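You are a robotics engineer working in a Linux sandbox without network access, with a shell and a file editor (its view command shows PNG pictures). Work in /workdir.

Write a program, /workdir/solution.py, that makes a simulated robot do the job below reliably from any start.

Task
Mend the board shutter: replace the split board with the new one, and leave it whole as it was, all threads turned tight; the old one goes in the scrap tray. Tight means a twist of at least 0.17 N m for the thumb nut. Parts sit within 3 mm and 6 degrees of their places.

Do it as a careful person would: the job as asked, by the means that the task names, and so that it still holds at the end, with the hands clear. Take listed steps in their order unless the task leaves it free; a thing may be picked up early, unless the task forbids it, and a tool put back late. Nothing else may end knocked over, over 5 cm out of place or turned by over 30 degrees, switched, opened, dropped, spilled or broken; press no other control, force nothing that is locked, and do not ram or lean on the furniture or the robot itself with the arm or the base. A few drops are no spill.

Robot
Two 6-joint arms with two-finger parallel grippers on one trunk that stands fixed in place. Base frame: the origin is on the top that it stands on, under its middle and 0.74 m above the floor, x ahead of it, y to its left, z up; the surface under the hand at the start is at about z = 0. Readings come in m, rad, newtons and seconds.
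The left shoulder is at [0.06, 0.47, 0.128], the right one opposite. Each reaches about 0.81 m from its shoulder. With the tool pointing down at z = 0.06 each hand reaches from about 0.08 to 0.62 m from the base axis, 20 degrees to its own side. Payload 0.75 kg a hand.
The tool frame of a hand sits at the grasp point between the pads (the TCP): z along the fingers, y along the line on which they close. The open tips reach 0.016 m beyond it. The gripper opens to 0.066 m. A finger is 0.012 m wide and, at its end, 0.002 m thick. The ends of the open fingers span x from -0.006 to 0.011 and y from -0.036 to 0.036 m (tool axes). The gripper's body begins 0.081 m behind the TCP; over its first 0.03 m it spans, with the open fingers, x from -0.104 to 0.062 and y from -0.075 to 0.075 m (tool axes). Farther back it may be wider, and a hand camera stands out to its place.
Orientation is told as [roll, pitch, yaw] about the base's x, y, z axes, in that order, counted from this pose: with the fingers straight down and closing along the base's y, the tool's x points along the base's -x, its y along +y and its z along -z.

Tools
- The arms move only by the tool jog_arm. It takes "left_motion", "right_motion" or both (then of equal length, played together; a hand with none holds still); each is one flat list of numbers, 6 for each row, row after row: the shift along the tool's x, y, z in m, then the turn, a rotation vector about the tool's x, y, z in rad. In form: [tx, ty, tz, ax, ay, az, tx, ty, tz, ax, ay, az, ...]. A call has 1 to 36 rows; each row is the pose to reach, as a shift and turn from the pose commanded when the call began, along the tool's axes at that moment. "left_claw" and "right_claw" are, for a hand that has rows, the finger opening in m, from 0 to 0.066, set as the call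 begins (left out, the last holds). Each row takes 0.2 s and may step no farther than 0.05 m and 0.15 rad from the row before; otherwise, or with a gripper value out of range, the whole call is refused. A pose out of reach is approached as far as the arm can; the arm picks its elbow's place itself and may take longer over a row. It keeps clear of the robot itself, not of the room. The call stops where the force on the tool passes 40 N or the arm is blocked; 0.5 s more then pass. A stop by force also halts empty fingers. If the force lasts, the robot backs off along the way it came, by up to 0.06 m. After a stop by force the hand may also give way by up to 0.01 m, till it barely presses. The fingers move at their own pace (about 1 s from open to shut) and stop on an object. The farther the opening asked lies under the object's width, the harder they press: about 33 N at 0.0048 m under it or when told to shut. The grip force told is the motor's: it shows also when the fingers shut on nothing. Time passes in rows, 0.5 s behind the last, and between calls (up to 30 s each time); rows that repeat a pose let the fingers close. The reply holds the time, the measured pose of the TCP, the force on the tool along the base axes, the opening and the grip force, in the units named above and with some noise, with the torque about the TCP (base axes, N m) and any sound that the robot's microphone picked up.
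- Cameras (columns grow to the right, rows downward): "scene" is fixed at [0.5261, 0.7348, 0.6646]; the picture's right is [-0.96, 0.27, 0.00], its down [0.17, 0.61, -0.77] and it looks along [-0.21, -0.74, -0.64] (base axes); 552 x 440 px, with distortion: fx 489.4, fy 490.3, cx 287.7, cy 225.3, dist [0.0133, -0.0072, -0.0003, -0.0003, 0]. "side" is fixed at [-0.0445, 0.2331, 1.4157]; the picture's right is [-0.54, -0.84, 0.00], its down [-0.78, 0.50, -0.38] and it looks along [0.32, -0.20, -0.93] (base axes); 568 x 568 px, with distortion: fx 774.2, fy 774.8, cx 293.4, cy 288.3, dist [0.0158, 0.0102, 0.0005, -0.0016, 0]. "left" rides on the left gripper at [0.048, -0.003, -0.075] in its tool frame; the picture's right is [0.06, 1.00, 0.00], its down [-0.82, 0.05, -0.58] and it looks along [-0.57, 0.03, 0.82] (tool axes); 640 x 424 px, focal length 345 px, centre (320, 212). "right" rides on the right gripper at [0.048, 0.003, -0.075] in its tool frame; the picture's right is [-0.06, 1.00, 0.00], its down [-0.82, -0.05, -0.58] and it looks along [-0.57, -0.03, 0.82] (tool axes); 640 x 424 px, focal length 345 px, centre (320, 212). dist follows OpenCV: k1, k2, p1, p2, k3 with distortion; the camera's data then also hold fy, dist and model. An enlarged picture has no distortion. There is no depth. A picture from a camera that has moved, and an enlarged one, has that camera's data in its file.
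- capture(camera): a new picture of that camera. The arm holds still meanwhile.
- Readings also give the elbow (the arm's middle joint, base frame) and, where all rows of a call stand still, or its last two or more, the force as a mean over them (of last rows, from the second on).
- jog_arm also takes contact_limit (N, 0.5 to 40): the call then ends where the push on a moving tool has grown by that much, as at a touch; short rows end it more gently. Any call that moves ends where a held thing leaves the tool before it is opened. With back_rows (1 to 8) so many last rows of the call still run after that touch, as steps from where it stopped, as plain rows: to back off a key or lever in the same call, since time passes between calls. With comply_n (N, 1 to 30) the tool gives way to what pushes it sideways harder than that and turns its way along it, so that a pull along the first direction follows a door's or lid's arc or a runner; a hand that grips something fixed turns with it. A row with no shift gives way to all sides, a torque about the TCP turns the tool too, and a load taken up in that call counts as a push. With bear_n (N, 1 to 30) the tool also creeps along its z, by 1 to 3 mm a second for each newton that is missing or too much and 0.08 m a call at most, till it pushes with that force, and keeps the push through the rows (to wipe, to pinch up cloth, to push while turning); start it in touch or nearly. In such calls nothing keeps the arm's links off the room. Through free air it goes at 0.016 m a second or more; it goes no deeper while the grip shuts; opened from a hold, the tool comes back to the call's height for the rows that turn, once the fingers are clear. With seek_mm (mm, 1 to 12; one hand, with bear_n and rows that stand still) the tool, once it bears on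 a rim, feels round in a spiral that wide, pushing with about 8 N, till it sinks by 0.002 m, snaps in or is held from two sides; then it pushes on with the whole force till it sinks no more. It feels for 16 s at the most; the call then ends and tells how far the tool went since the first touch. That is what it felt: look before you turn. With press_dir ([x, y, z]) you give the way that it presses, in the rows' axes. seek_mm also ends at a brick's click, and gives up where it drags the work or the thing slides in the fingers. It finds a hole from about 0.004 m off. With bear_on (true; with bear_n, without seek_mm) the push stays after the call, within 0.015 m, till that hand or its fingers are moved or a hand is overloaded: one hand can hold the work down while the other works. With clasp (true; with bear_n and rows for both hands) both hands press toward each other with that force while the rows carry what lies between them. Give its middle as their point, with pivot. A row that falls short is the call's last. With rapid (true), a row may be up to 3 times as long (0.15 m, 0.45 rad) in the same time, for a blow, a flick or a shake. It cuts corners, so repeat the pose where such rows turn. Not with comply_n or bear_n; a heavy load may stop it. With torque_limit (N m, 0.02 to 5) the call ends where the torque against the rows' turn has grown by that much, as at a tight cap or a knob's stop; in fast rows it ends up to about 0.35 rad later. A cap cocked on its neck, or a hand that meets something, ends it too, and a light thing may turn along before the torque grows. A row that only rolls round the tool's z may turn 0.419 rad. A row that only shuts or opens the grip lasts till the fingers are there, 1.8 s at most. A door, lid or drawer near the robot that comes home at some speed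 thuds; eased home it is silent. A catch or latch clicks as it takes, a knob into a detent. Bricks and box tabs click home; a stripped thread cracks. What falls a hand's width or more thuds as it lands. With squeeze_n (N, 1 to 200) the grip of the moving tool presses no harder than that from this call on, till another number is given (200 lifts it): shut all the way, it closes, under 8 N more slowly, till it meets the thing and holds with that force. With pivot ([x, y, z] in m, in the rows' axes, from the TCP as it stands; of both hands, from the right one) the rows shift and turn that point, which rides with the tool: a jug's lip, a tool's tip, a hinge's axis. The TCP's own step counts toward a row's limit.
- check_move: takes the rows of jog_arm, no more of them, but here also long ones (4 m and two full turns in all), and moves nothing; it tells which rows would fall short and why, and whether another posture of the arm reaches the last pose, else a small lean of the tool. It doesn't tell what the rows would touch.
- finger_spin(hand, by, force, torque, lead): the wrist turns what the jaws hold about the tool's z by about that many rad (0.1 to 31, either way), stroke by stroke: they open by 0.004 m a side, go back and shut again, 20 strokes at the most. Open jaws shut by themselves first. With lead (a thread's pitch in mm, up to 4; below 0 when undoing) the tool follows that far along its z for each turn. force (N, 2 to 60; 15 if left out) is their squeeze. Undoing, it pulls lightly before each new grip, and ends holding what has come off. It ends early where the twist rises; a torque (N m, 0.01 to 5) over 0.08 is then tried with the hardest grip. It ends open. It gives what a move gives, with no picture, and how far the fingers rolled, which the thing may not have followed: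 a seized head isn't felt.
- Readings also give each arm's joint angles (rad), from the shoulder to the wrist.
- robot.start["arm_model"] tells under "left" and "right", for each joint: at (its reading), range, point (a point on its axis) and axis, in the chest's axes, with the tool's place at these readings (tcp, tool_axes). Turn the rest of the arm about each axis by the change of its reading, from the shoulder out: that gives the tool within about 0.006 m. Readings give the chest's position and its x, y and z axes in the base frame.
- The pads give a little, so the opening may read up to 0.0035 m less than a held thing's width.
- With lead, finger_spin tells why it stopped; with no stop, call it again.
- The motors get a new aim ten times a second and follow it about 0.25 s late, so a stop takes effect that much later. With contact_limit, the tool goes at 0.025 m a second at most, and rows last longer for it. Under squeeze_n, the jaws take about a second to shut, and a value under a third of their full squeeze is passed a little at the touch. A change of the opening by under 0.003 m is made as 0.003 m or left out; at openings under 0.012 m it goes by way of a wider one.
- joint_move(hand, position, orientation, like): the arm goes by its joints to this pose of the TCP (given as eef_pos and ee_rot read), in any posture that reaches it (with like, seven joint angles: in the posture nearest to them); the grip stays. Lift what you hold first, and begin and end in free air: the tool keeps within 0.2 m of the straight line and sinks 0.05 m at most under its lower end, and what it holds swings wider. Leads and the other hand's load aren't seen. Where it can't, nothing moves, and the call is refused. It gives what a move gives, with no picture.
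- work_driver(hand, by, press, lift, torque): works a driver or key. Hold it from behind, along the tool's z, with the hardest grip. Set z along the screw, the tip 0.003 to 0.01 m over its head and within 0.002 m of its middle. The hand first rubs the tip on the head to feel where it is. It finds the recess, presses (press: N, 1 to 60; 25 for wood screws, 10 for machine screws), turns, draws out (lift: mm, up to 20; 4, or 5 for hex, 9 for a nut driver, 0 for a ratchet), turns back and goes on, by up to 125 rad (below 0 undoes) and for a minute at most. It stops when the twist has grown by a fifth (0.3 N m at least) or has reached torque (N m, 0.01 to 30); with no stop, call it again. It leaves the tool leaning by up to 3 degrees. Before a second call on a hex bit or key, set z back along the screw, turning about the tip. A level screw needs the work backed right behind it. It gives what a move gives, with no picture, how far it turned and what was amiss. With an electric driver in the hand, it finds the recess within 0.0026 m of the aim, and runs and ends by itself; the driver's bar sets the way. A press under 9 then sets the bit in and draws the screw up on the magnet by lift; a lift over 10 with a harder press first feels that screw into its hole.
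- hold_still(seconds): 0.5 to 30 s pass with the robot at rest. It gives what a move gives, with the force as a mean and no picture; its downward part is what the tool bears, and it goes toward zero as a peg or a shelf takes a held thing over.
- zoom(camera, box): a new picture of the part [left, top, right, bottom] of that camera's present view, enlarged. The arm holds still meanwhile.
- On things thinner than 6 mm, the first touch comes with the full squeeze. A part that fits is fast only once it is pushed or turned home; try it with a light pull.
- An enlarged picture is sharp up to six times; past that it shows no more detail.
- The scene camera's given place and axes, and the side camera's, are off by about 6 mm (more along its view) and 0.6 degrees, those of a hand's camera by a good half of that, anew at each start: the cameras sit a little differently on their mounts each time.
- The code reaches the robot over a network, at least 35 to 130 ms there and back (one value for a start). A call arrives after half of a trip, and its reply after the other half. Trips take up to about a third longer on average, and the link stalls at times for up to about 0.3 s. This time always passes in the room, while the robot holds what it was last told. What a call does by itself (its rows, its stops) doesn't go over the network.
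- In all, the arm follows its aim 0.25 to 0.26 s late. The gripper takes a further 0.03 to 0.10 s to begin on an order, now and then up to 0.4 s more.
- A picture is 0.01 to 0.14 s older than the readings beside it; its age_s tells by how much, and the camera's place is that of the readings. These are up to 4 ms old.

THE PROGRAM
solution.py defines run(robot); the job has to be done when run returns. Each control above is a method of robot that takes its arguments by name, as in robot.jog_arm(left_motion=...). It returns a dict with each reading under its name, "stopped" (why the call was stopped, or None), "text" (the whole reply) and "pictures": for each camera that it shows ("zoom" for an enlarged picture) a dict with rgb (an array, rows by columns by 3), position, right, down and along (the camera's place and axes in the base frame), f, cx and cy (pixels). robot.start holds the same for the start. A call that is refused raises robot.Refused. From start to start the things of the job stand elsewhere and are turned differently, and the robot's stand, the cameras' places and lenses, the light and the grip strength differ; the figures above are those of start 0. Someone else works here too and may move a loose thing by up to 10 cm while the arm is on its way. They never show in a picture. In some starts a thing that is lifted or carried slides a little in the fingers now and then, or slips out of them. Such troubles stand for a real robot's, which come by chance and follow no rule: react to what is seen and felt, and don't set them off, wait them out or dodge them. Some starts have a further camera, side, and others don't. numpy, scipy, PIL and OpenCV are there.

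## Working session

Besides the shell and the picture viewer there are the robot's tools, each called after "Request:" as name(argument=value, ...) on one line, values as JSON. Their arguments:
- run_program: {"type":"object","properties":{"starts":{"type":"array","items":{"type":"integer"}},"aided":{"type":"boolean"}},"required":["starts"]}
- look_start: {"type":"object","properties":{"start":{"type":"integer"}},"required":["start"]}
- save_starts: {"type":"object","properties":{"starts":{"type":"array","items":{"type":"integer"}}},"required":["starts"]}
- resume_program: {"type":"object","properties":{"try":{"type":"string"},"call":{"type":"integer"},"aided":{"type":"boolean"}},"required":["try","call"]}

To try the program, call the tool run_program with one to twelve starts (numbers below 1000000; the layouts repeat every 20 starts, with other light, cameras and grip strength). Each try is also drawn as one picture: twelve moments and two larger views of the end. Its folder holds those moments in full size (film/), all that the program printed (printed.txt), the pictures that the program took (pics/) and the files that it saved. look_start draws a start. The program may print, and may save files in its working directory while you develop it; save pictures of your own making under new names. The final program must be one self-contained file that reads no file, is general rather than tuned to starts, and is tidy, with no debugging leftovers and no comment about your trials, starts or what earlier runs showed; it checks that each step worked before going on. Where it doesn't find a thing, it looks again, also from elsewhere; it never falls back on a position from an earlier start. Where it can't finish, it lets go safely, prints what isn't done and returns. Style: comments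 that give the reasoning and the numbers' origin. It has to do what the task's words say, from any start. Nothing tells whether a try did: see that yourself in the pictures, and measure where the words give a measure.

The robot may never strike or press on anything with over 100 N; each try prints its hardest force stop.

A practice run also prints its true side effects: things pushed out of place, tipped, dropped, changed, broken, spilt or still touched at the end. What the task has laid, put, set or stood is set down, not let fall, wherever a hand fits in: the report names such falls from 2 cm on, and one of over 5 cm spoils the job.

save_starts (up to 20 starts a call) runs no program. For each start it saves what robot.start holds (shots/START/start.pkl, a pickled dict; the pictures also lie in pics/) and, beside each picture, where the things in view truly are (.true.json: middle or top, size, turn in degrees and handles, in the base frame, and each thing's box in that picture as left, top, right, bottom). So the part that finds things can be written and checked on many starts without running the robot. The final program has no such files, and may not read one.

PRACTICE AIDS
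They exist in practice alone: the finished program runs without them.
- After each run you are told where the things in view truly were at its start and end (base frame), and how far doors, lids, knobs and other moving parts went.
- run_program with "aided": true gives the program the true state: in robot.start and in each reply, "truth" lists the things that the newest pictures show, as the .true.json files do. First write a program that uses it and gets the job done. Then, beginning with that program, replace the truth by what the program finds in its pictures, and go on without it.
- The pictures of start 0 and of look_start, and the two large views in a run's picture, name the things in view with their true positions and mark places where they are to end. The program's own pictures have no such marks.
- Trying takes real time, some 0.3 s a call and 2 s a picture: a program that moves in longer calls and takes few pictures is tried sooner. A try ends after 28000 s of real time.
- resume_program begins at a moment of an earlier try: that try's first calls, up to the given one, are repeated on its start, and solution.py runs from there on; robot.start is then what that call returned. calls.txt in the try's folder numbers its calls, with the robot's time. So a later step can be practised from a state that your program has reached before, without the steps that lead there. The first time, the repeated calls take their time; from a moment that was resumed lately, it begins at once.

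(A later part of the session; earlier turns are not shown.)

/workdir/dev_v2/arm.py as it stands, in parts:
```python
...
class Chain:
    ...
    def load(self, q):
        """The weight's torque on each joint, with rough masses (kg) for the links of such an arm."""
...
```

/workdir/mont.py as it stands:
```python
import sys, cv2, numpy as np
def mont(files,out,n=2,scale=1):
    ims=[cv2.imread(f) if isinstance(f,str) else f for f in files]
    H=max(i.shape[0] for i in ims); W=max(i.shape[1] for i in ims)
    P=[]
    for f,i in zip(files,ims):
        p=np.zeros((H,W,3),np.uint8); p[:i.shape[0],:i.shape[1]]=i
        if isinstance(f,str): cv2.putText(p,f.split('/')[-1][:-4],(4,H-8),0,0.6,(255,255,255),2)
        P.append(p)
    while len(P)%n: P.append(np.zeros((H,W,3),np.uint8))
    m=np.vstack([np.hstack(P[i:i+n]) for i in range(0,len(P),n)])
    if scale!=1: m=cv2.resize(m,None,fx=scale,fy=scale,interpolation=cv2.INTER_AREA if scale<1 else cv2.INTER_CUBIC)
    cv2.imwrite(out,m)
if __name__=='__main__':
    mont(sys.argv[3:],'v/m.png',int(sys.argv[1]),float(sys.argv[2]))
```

View /workdir/v/m.png

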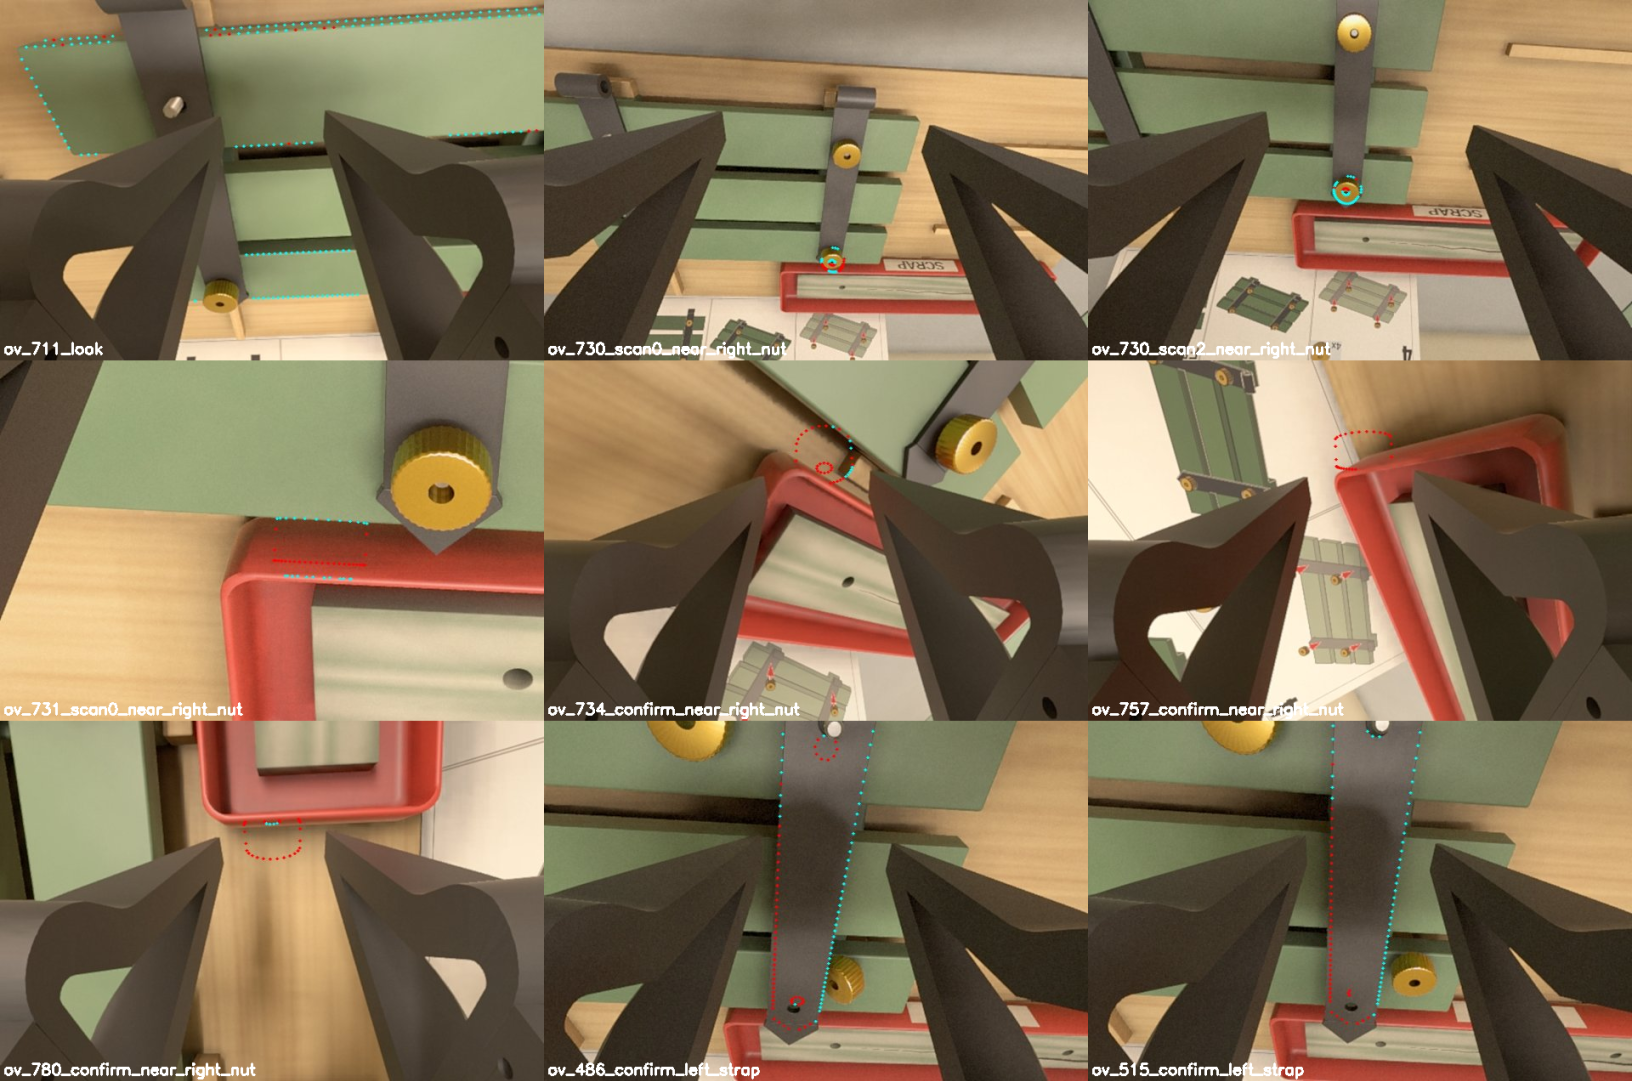

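```bash
cd /workdir; d=runs/019_start23; ls $d/ov_[34]*look* | tr '\n' ' ' | sed "s#$d/ov_##g"; python3 mont.py 4 0.62 $d/ov_{277,304,333,358,369,380}_look* $d/ov_4[1-5]*_look*;  awk '$1>=380 && $1<=398' $d/out.txt | cut -c1-150 | grep -v "fix\|hold"
```

```text
304_look.jpg 311_look.jpg 322_look.jpg 333_look.jpg 340_look.jpg 351_look.jpg 358_look.jpg 369_look.jpg 380_look.jpg 392_look.jpg 398_look.jpg 400_look.jpg 402_look.jpg 404_look.jpg 406_look.jpg 413_look.jpg 415_look.jpg 427_look.jpg 429_look.jpg 436_look.jpg 438_look.jpg 446_look.jpg 449_look.jpg 455_look.jpg 460_look.jpg 462_look.jpg 464_look.jpg 466_look.jpg 471_look.jpg 473_look.jpg 486_look.jpg 488_look.jpg 490_look.jpg 492_look.jpg 494_look.jpg 387 t750 hover [-0.9 -0.4  0.6] [-2.6  2.2  0.9]
388 t752 PRESSED new board 0 [ 0.2  0.3  0.6 -0.4  3.  -1.9] [-2.1 -3.8  8.7]
389 t753   sunk [-0.2  0.1  0.  -4.2  6.3 -2.2] [-3.7 -6.2 12.6]
391 t762 carried new board [ 166.4 -217.8   45.9] 0.0544 [92. 92. 92. 92. 92. 92. 91. 90. 62.]
394 t765 hover [ 0.6  0.3 -0.1] [ 1.3 -0.   5. ]
395 t767 down [ 0.5  0.3  2.   2.7  2.1 -4.1] short 6.1 [0.7 0.2 3.1]
398 t770   confirm new board 0.06 89 change [  0.8  -0.   -0.4  -2.3   0.1 -29.6] at [ 170.2 -220.6   23.8   -2.3    0.1  -27.4]
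398 t770 NOT CONFIRMED new board
```

View /workdir/v/m.png

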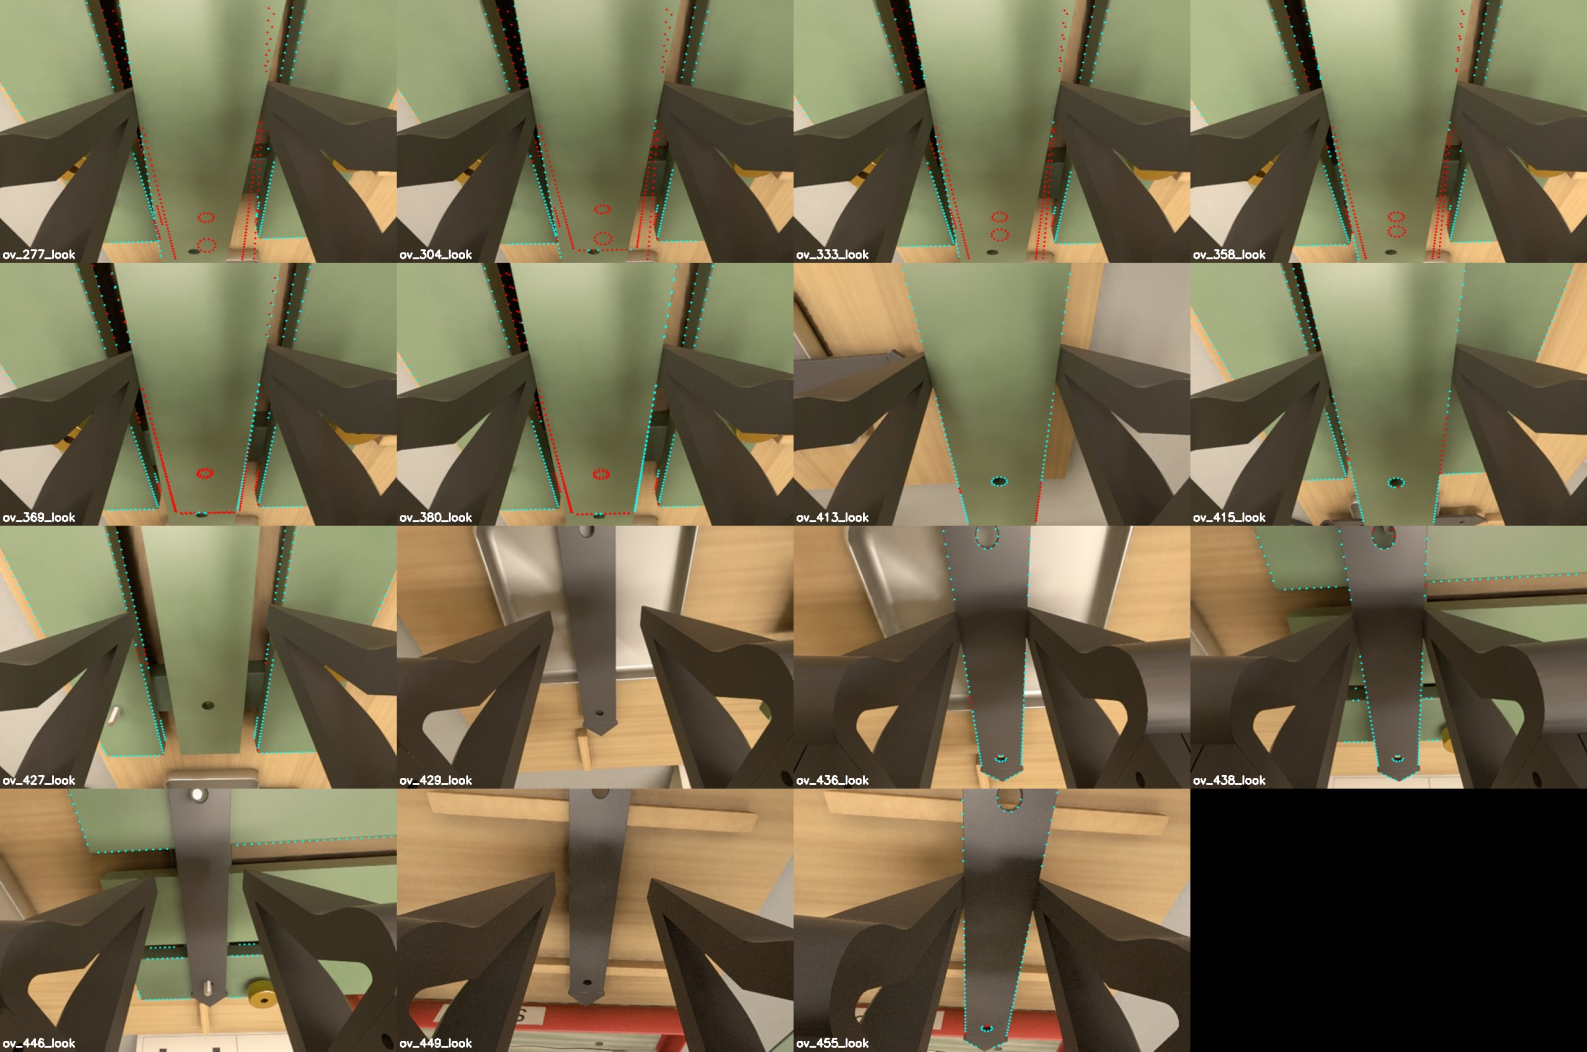

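```bash
cd /workdir; awk '$1>=22 && $1<=36' runs/019_start24/out.txt | cut -c1-170; cat > /tmp/a.py <<'E'
import pickle,numpy as np
np.set_printoptions(suppress=True,precision=4,linewidth=200)
log=pickle.load(open('runs/019_start24/log.pkl','rb'))
for i in range(27,33):
    n,k,r=log[i]; print(i+1,n,{a:(np.reshape(b,(-1,6))[[0,-1]].round(4).tolist(),len(b)//6) if 'motion' in a else b for a,b in k.items()},r['right_wrist_force'],r['right_ft_torque'],r['right_finger_gap'],r['right_joint angles'])
E
python3 - < /tmp/a.py; awk '$1>=434 && $1<=452' runs/019_start16/out.txt | cut -c1-170;  python3 mont.py 3 0.85 runs/019_start18/ov_297_look* runs/019_start24/ov_244_look* runs/019_start16/ov_43[78]_* runs/019_start19/ov_35[578]_*
```

```text
22 t62   fix left 0.92 49 px 8.1 surprise [-0.1  0.3 -0.3] [ 1.  -0.4 -2.4] at [-38.1 270.6 224.1]
22 t62   scan strap rests [('1.00', 143, 6, 1.0, 325.0, 13.0, 0), ('0.61', 99, 4, 1.0, 263.0, 16.0, 4), ('0.25', 44, 2, 20.0, 272.0, 8.0, 0)]
22 t62 FOUND strap rests [  1.1 325.2  13.1   5.4  -3.5  -0.3]
22 t62 found strap rests [  1.1 325.2  13.1   5.4  -3.5  -0.3]
22 t62 ===== 1 take off the near right nut cpu 25
22 t62   chose right cost 0.20 grip 0 [ 0.   0.  19.5] lean 0 0 room 2.5
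25 t70   fix right 0.87 123 px 11.1 surprise [-1.9 -3.1 -3.1] [  2.8 -12.4   9.4] at [ -71.  -108.4  103.9]
25 t70   confirm near right nut 0.90 47 change [ 0.4  0.3 -0.2  2.9 -1.7  0. ] at [ -70.6 -104.7   47.8    2.9   -1.7    0. ]
30 t77 at near right nut [-0.  -1.   2.4  5.1  1.2  0.5] [ 0.4  0.  -0.8]
31 t78    ! jog_arm stopped in row 5 (right hand): the arm was blocked (hand on something outside); the commanded pose is now the measured one
34 t84   stroke turned 32.86 [-1.5  0.2 18.6] 0.0234 -0.07 [-1.8 -4.   4. ]
36 t92   stroke turned 27.40 [-0.2  1.4 17.8] 0.0224 -0.01 [0.4 1.8 3.1]
28 jog_arm {'right_motion': ([[0.0006, -0.0016, 0.009, 0.0092, 0.0046, 0.0001], [0.0001, 0.0003, 0.0146, -0.0024, 0.0002, -0.0012]], 6)} [1.5, 2.1, 0.1] [-0.01, 0.04, 0.03] 0.0359 [1.108, 0.248, 0.0, 1.803, 0.044, 1.101, 1.121]
29 jog_arm {'right_motion': ([[0.0029, -0.0021, -0.0021, 0.0012, 0.0021, -0.0036], [0.0012, -0.0012, -0.0007, 0.0023, 0.0019, -0.001]], 3)} [0.2, 1.1, 0.4] [-0.01, -0.01, 0.02] 0.0359 [1.108, 0.246, 0.0, 1.812, 0.047, 1.103, 1.115]
30 jog_arm {'right_motion': ([[-0.0014, 0.003, -0.0065, -0.0176, -0.0079, 0.0014], [-0.0005, 0.0011, -0.0023, -0.0064, -0.0029, 0.0005]], 3)} [0.4, 0.0, -0.8] [0.02, 0.02, 0.03] 0.0359 [1.108, 0.246, 0.0, 1.812, 0.045, 1.101, 1.119]
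31 jog_arm {'right_motion': ([[0.0, 0.0, 0.0, 0.0, 0.0, 0.0], [0.0001, -0.0002, -0.0, 0.0013, 0.0, 1.6299]], 5), 'right_claw': 0.035500000000000004} [0.2, -2.5, -0.1] [-0.05, 0.02, -0.03] 0.0398 [1.136, 0.243, 0.0, 1.815, 0.012, 1.115, 2.114]
32 jog_arm {'right_motion': ([[-0.0014, 0.0073, -0.0032, -0.0154, 0.0119, 0.0131], [-0.0016, 0.0054, -0.0021, -0.0112, 0.0082, 0.011]], 3)} [-0.2, 0.9, 0.4] [-0.01, 0.01, -0.02] 0.0356 [1.121, 0.243, 0.0, 1.81, 0.017, 1.101, 2.101]
33 jog_arm {'right_motion': ([[0.0002, 0.001, -0.0038, -0.0057, 0.009, 0.005], [0.0004, -0.0001, -0.0006, 0.0009, 0.0039, 0.0026]], 3)} [-0.9, -1.4, -0.3] [0.03, 0.02, 0.01] 0.0356 [1.119, 0.243, 0.0, 1.81, 0.023, 1.103, 2.096]
434 t882 lifted far right nut by 17.5 [ 70.7 -60.5  75.7] 0.0222 33.6 [ 1.   1.4 -1.8]
435 t882   hold far right nut 1.00 33 change [-0.  -0.3  1.7 -0.5  2.  -0. ] hold [ -0.2  -0.3 -20.2   0.5   2.    0. ] gap 0.0222
435 t882   fix right 1.00 82 px 5.6 surprise [ 0.5 -0.3  0. ] [-0.7  1.2  1. ] at [ 70.7 -60.5  75.7]
436 t885 carried far right nut [  70.  -103.6   74.6] 0.0222 [92. 92.]
437 t885   hold far right nut 0.73 24 change [0.6 0.2 0.6 0.2 0.2 0. ] hold [ -0.9  -0.1 -20.9   0.3   2.2   0. ] gap 0.0222
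437 t885   hold far right nut 0.94 32 change [ 0.   0.   1.9  2.4 61.6 -0. ] hold [ -0.8  -0.3 -22.2  -1.9  63.6   0. ] gap 0.0222
437 t885   fix right 1.00 94 px 3.5 surprise [-0.4  0.5  0.2] [-0.6  0.7  0.1] at [  70.1 -103.4   94.8]
438 t885   hold far right nut 0.59 20 change [  1.    0.3  -2.2  -2.2 -62.9   0. ] hold [ -1.1  -0.  -20.    0.3   0.8   0. ] gap 0.0222
438 t885   hold far right nut 0.95 35 change [  0.3   0.1  -0.6  -4.8 -19.5   0.1] hold [ -0.9  -0.2 -21.5   2.8  44.1   0. ] gap 0.0222
445 t894 hover [ 2.2 -0.5  0.1] [ 2.  -3.8  3.5]
446 t895 PRESSED far right nut 0 [ 1.7 -0.3 -0.6  0.6 -5.   6.4] [-1.4 -1.6  8.4]
447 t896   sunk [ 2.1  0.1 -0.3 -0.  -4.3  4.2] [-4.6 -3.1 14.2]
449 t898   hold far right nut 0.67 22 change [  0.4   0.1  -0.8   2.6 -42.5   0. ] hold [ -0.9  -0.1 -20.8   0.3   1.6   0. ] gap 0.0222
449 t898   hold far right nut 0.94 32 change [-0.3 -0.1  0.8  3.6 25.9 -0.1] hold [ -0.9  -0.3 -22.3  -0.8  70.    0. ] gap 0.0222
449 t898   fix right 1.00 82 px 5.4 surprise [ 0.5 -0.3 -0.2] [-0.4  0.9  0.4] at [  69.4 -107.3   84.3]
450 t898   hold far right nut 0.60 21 change [  0.9   0.2  -1.9  -1.3 -69.7   0. ] hold [ -1.   -0.  -20.4   0.6   0.4   0. ] gap 0.0222
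450 t898   hold far right nut 0.97 36 change [  0.3   0.1  -0.7  -4.1 -24.7   0.1] hold [ -0.9  -0.2 -21.6   3.3  45.3   0. ] gap 0.0222
```

View /workdir/v/m.png

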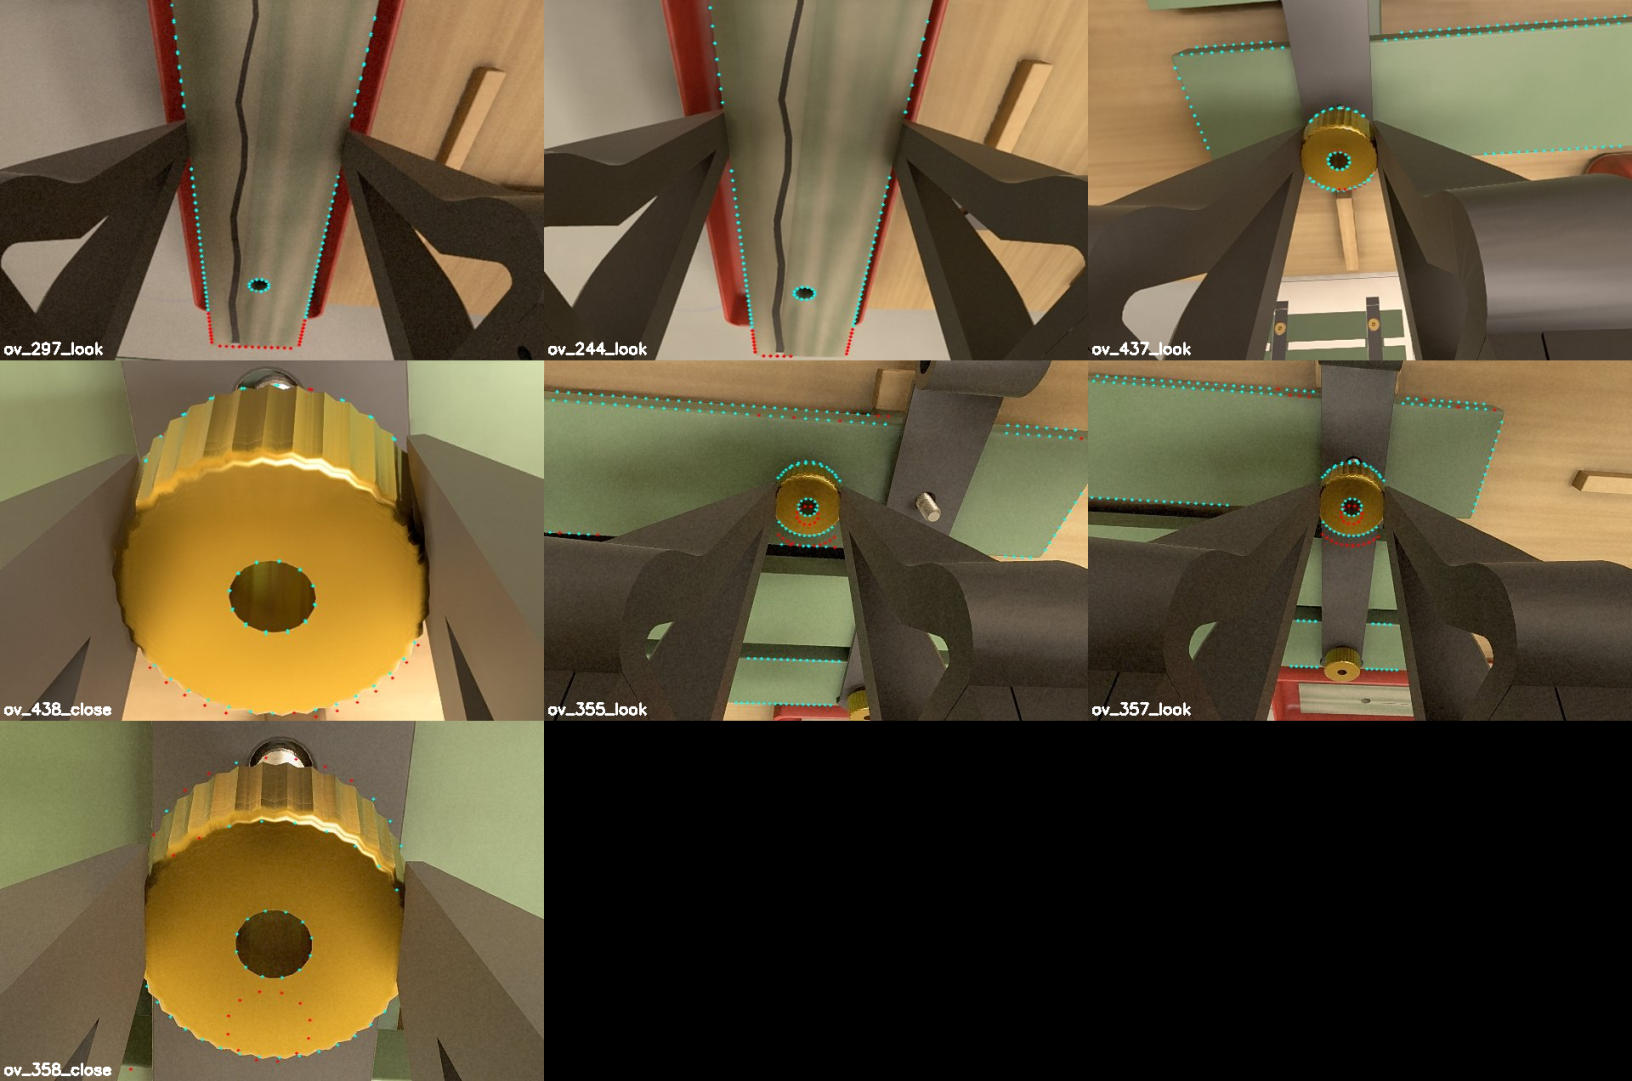

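```bash
cd /workdir; wc -l dev/*.py; cat dev/job.py
```

```text
   327 dev/arm.py
    31 dev/base0.py
    28 dev/e1.py
   179 dev/eyes.py
    71 dev/fingerfit.py
   110 dev/geom.py
     9 dev/head.py
   429 dev/job.py
    44 dev/kinfit0.py
    13 dev/link.py
    28 dev/link_dev.py
    15 dev/off.py
    51 dev/posefit0.py
    20 dev/run.py
    37 dev/run_dev.py
   167 dev/shapes.py
    55 dev/tools.py
    14 dev/view0.py
   358 dev/vision.py
    29 dev/x2.py
    21 dev/x3.py
    52 dev/x4.py
    37 dev/x5.py
    63 dev/x_common.py
  2188 total
from dev.eyes import *


# ---------------------------------------------------------------- finding, taking and putting down

CLEARANCE = 0.013  # under a carried thing: a moving arm sags by up to 5 mm, and the tips may reach 4 mm lower
LEAN = 35 * DEG  # leaning farther, the gripper's body would hang as low as the fingers
TRIES = 8  # at moving one part, falls and all


class Hands(Bench):

    def rest_pose(self, arm):
        """Straight ahead of the shoulder, where the arm is out of the other's way and its elbow off the wall."""
        return arm.base @ tool_at(0.27, 0.44 * arm.sign, 0.2)

    def go(self, arm, H, claw=None):
        """Take the empty hand to H, with the other hand out of its way."""
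        for other in self.arms:
            if other is not arm and not near(other.where(), self.rest_pose(other), 0.05, np.pi):
                self.fly(other, self.rest_pose(other))
        self.fly(arm, H, claw)

    def fly(self, arm, H, claw=None):
        """Go up, across 20 mm over the highest thing on the bench, and down to H."""
        here = arm.where()
        if np.linalg.norm((H - here)[:2, 3]) < 0.008:
            return arm.move(H, 0.02, claw)
        top = max(thing.points(thing.T)[:, 2].max() for thing in self.others(None)) + 0.02
        up, over = (raised(T, max(top - apply(T, hand_points(OPEN))[:, 2].min(), 0)) for T in (here, H))
        # By way of the mean heading, so that the wrist never turns the short way round through its stop.
        middle = tool_at(*(up + over)[:3, 3] / 2, (heading(up) + heading(over)) / 2)
        legs = ((here, up, 0.015), (up, middle, 0.035), (middle, over, 0.035), (over, H, 0.02))
        arm.follow([T for leg in legs for T in between(*leg)], claw)

    def look_from(self, x, y, side=None):
        """A picture from as near to over that spot as the hand on its side (or on this one) gets with ease."""
        arm = self.arms[0 if (y if side is None else side) > 0.02 else 1]
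        shifts = [(dx, dy) for dx in np.arange(-8, 5) * 0.025 for dy in np.arange(-6, 7) * 0.025]
        for dx, dy in sorted(shifts, key=np.linalg.norm):
            H = tool_at(x + dx, y + dy, 0.22)
            q = arm.posture(H)
            if q is not None and q[2] > 0.6 and arm.elbow_out(q) < 0.015:  # the elbow still bent, and off the wall
                self.go(arm, H, OPEN)
                break
        return arm, self.look(arm)

    def find(self, thing):
        """Look for a thing round its last known place, and then all over the bench. A loose part may lie any way
        up, and it takes pictures from several sides to tell how."""
        spots = [(x, y) for y in (0.32, 0.11, -0.11, -0.32) for x in (0.15, -0.06)]
        if thing.T is not None:
            spots = [thing.T[:2, 3]] + sorted(spots, key=lambda spot: np.linalg.norm(thing.T[:2, 3] - spot))
        loose = bool(thing.shape.rolls)
        for x, y in spots:
            # The camera looks ahead, so it stands short of the spot.
            stands = ((-0.1, -0.04), (-0.1, 0.04), (0, 0)) if loose else ((-0.03, 0),)
            arms, views = zip(*(self.look_from(x + dx, y + dy, y) for dx, dy in stands))
            levels = (0.016, BOARD_TOP) if loose else (JIG_TOP,)
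            if self.adopt(thing, self.sightings(views, thing, (x, y), 0.17, levels, loose)):
                if thing in self.nuts:
                    close = arms[-1].look_closer(views[-1], thing.middle())
                    self.link.note(cam=close.camera, tool=arms[-1].where(), things={t.name: t.T for t in self.others(None)})  # dev
                    level = thing.middle()[2] - 0.01
                    self.adopt(thing, self.sightings([close], thing, thing.middle(), 0.02, [level], loose))
                self.link.say('FOUND', thing.name, mm(step_of(thing.T)))  # dev
                return
        raise Trouble('the %s is nowhere to be seen' % thing.name)

    def landing(self, thing, goal, hold):
        """The tool's pose that puts a thing with this hold at its goal. If it was taken lying on its side, that is
        too much of a lean; then it is turned part of the way, and rights itself when it is let go."""
        H = goal @ inv(hold)
        if lean_of(H) > LEAN:
            about = pose(apply(goal, (0, 0, thing.shape.top / 2)))
            H = about @ pose(R=rot(unit(np.cross(H[:3, 2], (0, 0, -1))) * (lean_of(H) - LEAN))) @ inv(about) @ H
            H = raised(H, goal[2, 3] - thing.points(H @ hold)[:, 2].min())
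        return H

    def choose(self, thing, goal):
        """The arm and grip that take the thing to its goal best: with room for the fingers at both ends, with
        little lean and turn of the hand, and with the elbow well bent."""
        options = []
        for grip in thing.shape.grips:
            start, end = grip.aim(thing.T), self.landing(thing, goal, inv(grip.T))
            if lean_of(start) < 50 * DEG:
                hand = np.r_[hand_points(grip.opening), hand_points(grip.width)]
                squeeze = sum(max(1 - self.room(apply(H, hand), thing) / MM, 0) for H in (start, end))
                cost = grip.cost + 0.7 * squeeze + 0.5 * abs(wrap(heading(start) - heading(end)))
                cost += 10 * max(lean_of(start) - LEAN, 0) + 6 * lean_of(goal @ grip.T)
                options.append((cost, grip, start, end))
        best = (np.inf, None, None)
        for cost, grip, start, end in sorted(options, key=lambda option: option[0]):
            for arm in self.arms if cost < best[0] else ():
                postures = [arm.posture(H) for T in (start, end) for H in (T, backed(T, 0.04))]
                if all(q is not None for q in postures):
                    stretch = max(1 - 0.5 * q[2] for q in postures)
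                    best = min(best, (cost + stretch, arm, grip), key=lambda choice: choice[0])
        if best[1] is None:
            raise Trouble('the %s is out of reach' % thing.name)
        self.link.say('  chose', best[1].side, 'cost %.2f' % best[0], 'grip', thing.shape.grips.index(best[2]), mm(best[2].T[:3, 3]), 'lean', round(lean_of(best[2].aim(thing.T)) / DEG), round(lean_of(goal @ best[2].T) / DEG), 'room', mm(self.room(apply(best[2].aim(thing.T), hand_points(best[2].opening)), thing)))  # dev
        return best[1:]

    def approach(self, thing, goal):
        """Bring an open hand round the thing, having seen from close above that it is still there."""
        for _ in range(5):
            arm, grip = self.choose(thing, goal)
            planned = grip.aim(thing.T)
            self.go(arm, backed(planned, 0.04), grip.opening)
            if not self.confirm(self.look(arm), thing):
                self.find(thing)
            elif near(planned, grip.aim(thing.T), 0.008, 0.1):
                aim = grip.aim(thing.T)
                arm.move(backed(aim, 0.015), 0.015)
                arm.settle(backed(aim, 0.015), (0.001, 0.001, 0.002, 0.015, 0.015, 0.015), 3)
                arm.move(aim, 0.005)
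                arm.settle(aim, (0.0015, 0.0015, 0.001, 0.015, 0.015, 0.02), 2)
                self.link.say('at', thing.name, mm(step_of(inv(aim) @ arm.where())), arm.force.round(1))  # dev
                arm.grasp = grip
                return arm
        raise Trouble('the %s could not be seen well enough to take it' % thing.name)

    def lift(self, arm, thing):
        """Lift what the fingers have shut on clear of its surroundings."""
        # Shutting has centred it between the pads; along them it sits where it lay.
        x, _, z = apply(inv(arm.where()), arm.grasp.aim(thing.T)[:3, 3])
        arm.held = thing
        arm.hold = arm.first_hold = pose((x, 0, z)) @ inv(arm.grasp.T)
        self.check_grip(arm)
        arm.take_weight(thing.shape.weight)
        rise = CLEARANCE - min(self.headroom(thing.points(thing.T), thing), 0)
        arm.move(raised(arm.where(), rise), 0.004)
        self.link.say('lifted', thing.name, 'by', mm(rise), mm(arm.where()[:3, 3]), arm.gap, arm.reading('grip_force'), arm.force.round(1))  # dev
        self.shaken()
        self.check_grip(arm)

    def carry(self, arm, H):
        """Carry the held thing slowly to above the tool's pose H, low over what lies under it: if it slips, it
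        neither falls far nor tumbles."""
        thing = arm.held
        way = [arm.where()] + between(arm.where(), H, 0.012)
        hand = hand_points(arm.gap)
        needs = [T[2, 3] - min(self.headroom(thing.points(T @ arm.hold), thing),
                               self.headroom(apply(T, hand), thing) + 0.004) for T in way]
        heights = [max(needs[max(i - 3, 0):i + 4]) + CLEARANCE for i in range(len(way))]
        stops = way[:1] + [raised(T, z - T[2, 3]) for T, z in zip(way, heights)]
        arm.follow([T for leg in zip(stops, stops[1:]) for T in between(*leg, 0.015)])
        arm.track()
        self.link.say('carried', thing.name, mm(thing.T[:3, 3]), arm.gap, mm(heights[::3], 0))  # dev
        self.check_grip(arm)

    def let_go(self, arm):
        """Ease off, open the fingers and draw back."""
        arm.held = None
        arm.jog([arm.q] * 2, arm.grasp.opening)
        arm.move(backed(arm.where(), 0.04), 0.008)
        self.shaken()

    def set_down(self, arm):
        """Carry the held thing to its resting place, lower it until something bears it, and let go."""
        thing = arm.held
        self.carry(arm, self.landing(thing, thing.rest, arm.hold))
        self.look(arm)
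        aim = self.landing(thing, thing.rest, arm.hold)
        arm.press(aim, 0.003, 0.005, (0.0015, 0.0015, 0.0015, 0.015, 0.015, 0.015))
        for _ in range(5):
            # The soft arm stays behind its aim only where something holds it up.
            short = arm.where()[2, 3] - arm.model(arm.q + arm.lead)[2, 3]
            self.link.say('down', mm(step_of(inv(aim) @ arm.where())), 'short', mm(short), arm.force.round(1))  # dev
            if short > 0.006 or self.link.last['stopped']:
                break
            arm.sink(0.004)
        arm.track()
        self.let_go(arm)
        thing.T = levelled(thing.T)


# ---------------------------------------------------------------- the job

THREAD = 6.0 * 2 * np.pi  # a nut's turn from the thread's start to its seat: 6 mm at a pitch of 1 mm
NUT_FREE = STRAP_TOP + 0.006  # a nut's height there
FLAT = np.pi / 4  # the nut grips like an octagon, so the pads meet flats again after each eighth of a turn
STROKE = 7 * FLAT  # the most that the wrist's range allows
# Twists in N m as they read. 0.17 is asked; the wrist's friction adds up to 0.075, and a mean of three readings is
# 0.015 unsure. The aim lies higher, yet under the 0.4 at which the pads ride over the nut's corners.
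TIGHT, TIGHT_AIM = 0.26, 0.30


class Job(Hands):

    def shift(self, thing, goal, deliver, done):
        """Take a part and deliver it, until a picture shows that this is done. One that slips is taken up anew."""
        for _ in range(TRIES):
            arm = self.approach(thing, goal())
            try:
                if self.on_stud(thing):
                    self.undo(arm, thing)
                else:
                    arm.set_fingers(0)
                    self.lift(arm, thing)
                if self.look(arm).shows_held and lean_of(thing.rest @ inv(arm.hold)) < 0.2:
                    deliver(arm)
                else:
                    self.link.say('ODD hold')  # dev
                    self.set_down(arm)
                if not self.confirm(self.look(arm), thing):
                    self.link.say('NOT CONFIRMED', thing.name)  # dev
                    self.find(thing)
            except Lost:
                self.link.say('LOST', thing.name, __import__('sys').exc_info()[1])  # dev
                self.let_go(arm)
                self.find(thing)
            if done(thing):
                return
        raise Trouble('the %s would not go where it belongs' % thing.name)

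    # ---- putting a part aside

    def put_aside(self, thing):
        if thing.support is not self.frame:
            self.find(thing.support)
        self.shift(thing, lambda: thing.rest, self.set_down, self.lies_aside)

    def lies_aside(self, thing):
        if thing is self.old:  # on the tray's floor, within its walls
            self.find(self.tray)
            self.link.say('in tray', mm(np.abs(apply(inv(self.tray.T), thing.points(thing.T))).max(0)))  # dev
            return (np.abs(apply(inv(self.tray.T), thing.points(thing.T))) < (0.051, 0.1925, 0.027)).all()
        if thing in self.nuts:
            return np.linalg.norm((thing.T - thing.rest)[:3, 3]) < 0.008 and tilt_of(thing.T) < 0.1
        if near(thing.T, thing.rest, 0.02, 0.15):
            return True
        self.find(thing.support)  # it may have been moved
        return False

    # ---- fitting a part over its pins

    def thread_on(self, arm, tips, depth):
        """Bring the held part down over its studs or dowels, whose tips stand at that height, at least so deep.
        The holes have about 0.9 mm of play, and the hand lands within some 0.6 mm; so it may take a few tries,
        and the later ones go round the place in rings. If none does it, the part is laid aside for a new grip."""
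        thing = arm.held
        self.carry(arm, thing.place @ inv(arm.hold))
        rings = [r * np.array((np.cos(a), np.sin(a))) for r in (0.0008, 0.0015) for a in np.arange(6) * 2.1 + r * 600]
        yaw = 0.05 if thing in self.nuts else 0.004
        for offset in [(0, 0)] * 3 + rings:
            view = self.look(arm)
            if thing in self.nuts:
                close = arm.look_closer(view, thing.middle())
                self.measure_hold(arm, close)
                self.link.note(cam=close.camera, tool=arm.where()); self.link.show(close, close.fits, 'close')  # dev
            rim = pose((*offset, tips - thing.place[2, 3])) @ thing.place
            arm.press(rim @ inv(arm.hold), 0.003, 0.007, (0.0005, 0.0005, 0.001, 0.012, 0.012, yaw))
            arm.track()
            self.link.say('PRESSED', thing.name, 0, mm(step_of(inv(rim) @ thing.T)), arm.force.round(1))  # dev
            if thing.T[2, 3] > tips - depth - 0.001:
                arm.sink(0.005)
                arm.track()
                self.link.say('  sunk', mm(step_of(inv(rim) @ thing.T)), arm.force.round(1))  # dev
            self.check_grip(arm)
            self.shaken()
            if thing.T[2, 3] < tips - depth:
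                return True
            arm.move(raised(rim, 0.008) @ inv(arm.hold), 0.005)
        self.set_down(arm)
        return False

    def seat(self, arm):
        """Thread the held board or strap on, and push it down to its place."""
        thing = arm.held
        if self.thread_on(arm, DOWEL_TOP if thing is self.new else STUD_TOP, 0.003):
            goal = pose(np.r_[thing.T[:2, 3], thing.place[2, 3]], thing.place[:3, :3])
            arm.move(raised(goal, -0.003) @ inv(arm.hold), 0.004)
            self.link.say('seated', thing.name, mm(step_of(inv(thing.place) @ arm.where() @ arm.hold)), arm.force.round(1))  # dev
            self.let_go(arm)
            thing.T = goal

    def in_place(self, thing):
        """The task allows 3 mm and 6 degrees; a part that isn't right down on its pins shows by a smaller tilt."""
        return near(thing.place, thing.T, 0.003, 3 * DEG)

    def fit_part(self, thing):
        self.shift(thing, lambda: thing.place, self.seat, self.in_place)

    # ---- the nuts

    def on_stud(self, thing):
        miss = np.abs(thing.T - thing.place)[:3, 3]
        return thing in self.nuts and (miss < (0.004, 0.004, 0.01)).all() and tilt_of(thing.T) < 0.2

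    def regrip(self, arm, nut, twist):
        """Open, turn the wrist to this twist, and centre the hand on the nut again."""
        arm.roll(twist, arm.grasp.opening)
        x, y, z = arm.grasp.aim(nut.T)[:3, 3]
        arm.settle(tool_at(x, y, z, heading(arm.where())), (0.0015, 0.0015, 0.0015, 0.02, 0.02, 0.05), 2)

    def turn(self, arm, nut, twist, claw=None, **options):
        """Turn the nut by the wrist. It rises or sinks by 1 mm a turn, between the thread's ends."""
        before = arm.twist
        stopped = arm.roll(twist, claw, **options)['stopped']
        self.check_grip(arm)
        nut.turned += arm.twist - before
        z = np.clip(nut.T[2, 3] - (arm.twist - before) / (2 * np.pi) * MM, STRAP_TOP, NUT_FREE)
        nut.T = flat(*nut.place[:2, 3], z)
        self.link.say('  stroke', 'turned %.2f' % nut.turned, mm(arm.where()[:3, 3] - nut.T[:3, 3]), arm.gap, arm.reading('ft_torque')[2], arm.force.round(1))  # dev
        return stopped

    def undo(self, arm, nut):
        """Turn a nut off its stud, with a stroke to spare, and lift it."""
        home = arm.twist
        nut.turned, nut.tight = THREAD, False
        while nut.turned > -0.9 * STROKE:
            self.regrip(arm, nut, STROKE / 2)
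            if self.turn(arm, nut, -STROKE / 2, 0):
                raise Lost('the nut does not turn')
        self.lift(arm, nut)
        arm.roll(home)

    def screw_on(self, arm):
        """Set the held nut on its thread's start, and turn it down to its seat and tight."""
        nut = arm.held
        if not self.thread_on(arm, STUD_TOP, 0.0028):
            return
        home = arm.twist
        arm.held = None
        nut.T, nut.turned = raised(nut.place, NUT_FREE - STRAP_TOP), 0.0
        self.turn(arm, nut, STROKE / 2, stride=0.3, touching=True)  # still pressing, so that the thread takes
        arm.jog([arm.q])
        while not nut.tight and nut.turned < THREAD + STROKE:
            self.regrip(arm, nut, arm.twist - FLAT * int((arm.twist + STROKE / 2 + 0.1) / FLAT))
            # A stop on torque comes 0.25 s late, so the last 1.2 rad before the seat are turned slowly.
            fast = np.clip(arm.twist + THREAD - 1.2 - nut.turned, arm.twist + 0.01, STROKE / 2)
            seated = self.turn(arm, nut, fast, 0, torque_limit=0.12)
            while not seated and arm.twist < STROKE / 2 - 0.1:
                seated = self.turn(arm, nut, min(arm.twist + 3, STROKE / 2), stride=0.1, torque_limit=0.08)
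            if seated:
                self.tighten(arm, nut)
        self.regrip(arm, nut, home)
        arm.move(raised(arm.where(), 0.04), 0.01)
        self.shaken()

    def tighten(self, arm, nut):
        """Creep on until the twist is there. On its seat the nut gets there within 0.3 rad."""
        if arm.twist > 2.0:  # too near the wrist's stop
            self.regrip(arm, nut, arm.twist - 4 * FLAT)
            arm.set_fingers(0)
        before, felt = arm.twist, [0.0] * 3
        trace = []  # dev
        while np.mean(felt[-3:]) < TIGHT_AIM and arm.twist + arm.lead[5] * arm.chain.spin < before + 0.8:
            arm.creep(0.05)
            self.check_grip(arm)
            felt.append(abs(arm.reading('ft_torque')[2]))
            trace.append((arm.twist * 1e3, arm.lead[5] * arm.chain.spin * 1e3, abs(arm.reading('ft_torque')[2]) * 1e3, arm.gap * 1e4, np.linalg.norm((arm.where() - nut.T)[:2, 3]) * 1e4))  # dev
        nut.tight = np.convolve(felt, np.ones(3) / 3).max() > TIGHT
        self.link.say('tight', nut.name, '\n', np.round(np.array(trace).T).astype(int))  # dev
        nut.turned += arm.twist - before
        arm.jog([arm.q])

    def screwed_down(self, nut):
        """Tight within a turn of where the seat should be, and seen there. A nut that binds sooner is cocked."""
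        return nut.tight and nut.turned > THREAD - 2 * np.pi and np.linalg.norm((nut.T - nut.place)[:3, 3]) < 0.003

    def fit_nut(self, nut):
        self.shift(nut, lambda: nut.place, self.screw_on, self.screwed_down)

    # ---- from start to end

    def find_shutter(self):
        """Find the shutter to some 15 mm from the room's cameras or, failing that, from the hands'."""
        for arm in self.arms:
            arm.move(self.rest_pose(arm), 0.035)
        for spot in (None, (0.25, 0.15), (0.25, -0.15), (0.35, 0.2), (0.35, -0.2)):
            if spot:
                arm = self.arms[spot[1] < 0]
                arm.move(tool_at(*spot, 0.28), 0.035)
                views = [arm.look()]
                arm.move(self.rest_pose(arm), 0.035)
            else:
                views = self.room_views()
            # The hands' cameras are up to 6 degrees off their readings, those of the room less than one.
            prior = spread(0.02, 0.02, 0.01, 0.07, 0.07, 0.1) if spot else spread(0.02, 0.02, 0.002, 0.01, 0.01, 0.1)
            finds = [fit([view], self.frame.shape, T, prior, (), 15 if spot else 4)
                     for view in views for T in search(view, self.frame.shape, np.array((0.35, 0, 0)), 0.3)]
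            best = max(finds, key=lambda found: found.merit, default=None)
            if best: self.link.say('shutter', '%.2f' % best.share, best.count, mm(step_of(best.T)))  # dev
            if best and best.count > 100 and best.share > 0.4:  # the straps, not yet known, hide a third of it
                return flat(*best.T[:2, 3], 0, wrap(yaw_of(best.T), np.pi))
        raise Trouble('the shutter is nowhere to be seen')

    def survey(self):
        """Find the shutter roughly, then exactly with each hand, and then the other things."""
        base = inv(self.find_shutter())
        for arm in self.arms:
            arm.base = base
            arm.doubt((0, 0, 0), (0.015, 0.015, 0.001), (0.001, 0.001, 0.02))
        self.frame.T = np.eye(4)
        for thing in [self.old] + self.straps + self.nuts:
            thing.T = thing.place
        views = []
        for arm in self.arms:
            pictures = (self.link.call('capture', camera=arm.side)['pictures'] for _ in range(3))
            if not (arm.find_mount(self.link.robot.start['pictures']) or any(map(arm.find_mount, pictures))):
                raise Trouble('the %s camera does not show its fingers' % arm.side)
            stands = ((-0.1, 0.07), (-0.05, 0.1), (-0.12, 0.13))
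            if not any(self.look_from(x, y * arm.sign)[1].shows_shutter for x, y in stands):
                raise Trouble('the %s camera does not show the shutter' % arm.side)
            views += [self.look_from(x, y * arm.sign)[1] for x, y in ((0.13, 0.23), (-0.03, 0.3))]
        for thing, level in ((self.tray, JIG_TOP), (self.new, 0.024), (self.dish, JIG_TOP), (self.rests, JIG_TOP)):
            if not self.adopt(thing, [f for view in views for f in self.sightings([view], thing, (0.05, 0), 0.4, [level])]):
                self.find(thing)
            self.link.say('found', thing.name, mm(step_of(thing.T)))  # dev
        self.new.spot = levelled(self.new.T)

    def steps(self):
        steps = [('find the shutter and its parts', self.survey)]
        steps += [('take off the ' + part.name, self.put_aside, part) for part in self.nuts + self.straps]
        steps += [('put the split board in the scrap tray', self.put_aside, self.old)]
        steps += [('fit the ' + part.name, self.fit_part, part) for part in [self.new] + self.straps[::-1]]
        return steps + [('fit and tighten the ' + nut.name, self.fit_nut, nut) for nut in self.nuts[::-1]]

    def withdraw(self, arm):
        """Put down what the hand may still hold, and take it clear of the work."""
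        if arm.held:
            try:
                self.set_down(arm)
            except (Trouble, Lost):
                self.let_go(arm)
        if self.frame.T is not None:
            self.fly(arm, self.rest_pose(arm), OPEN)
```

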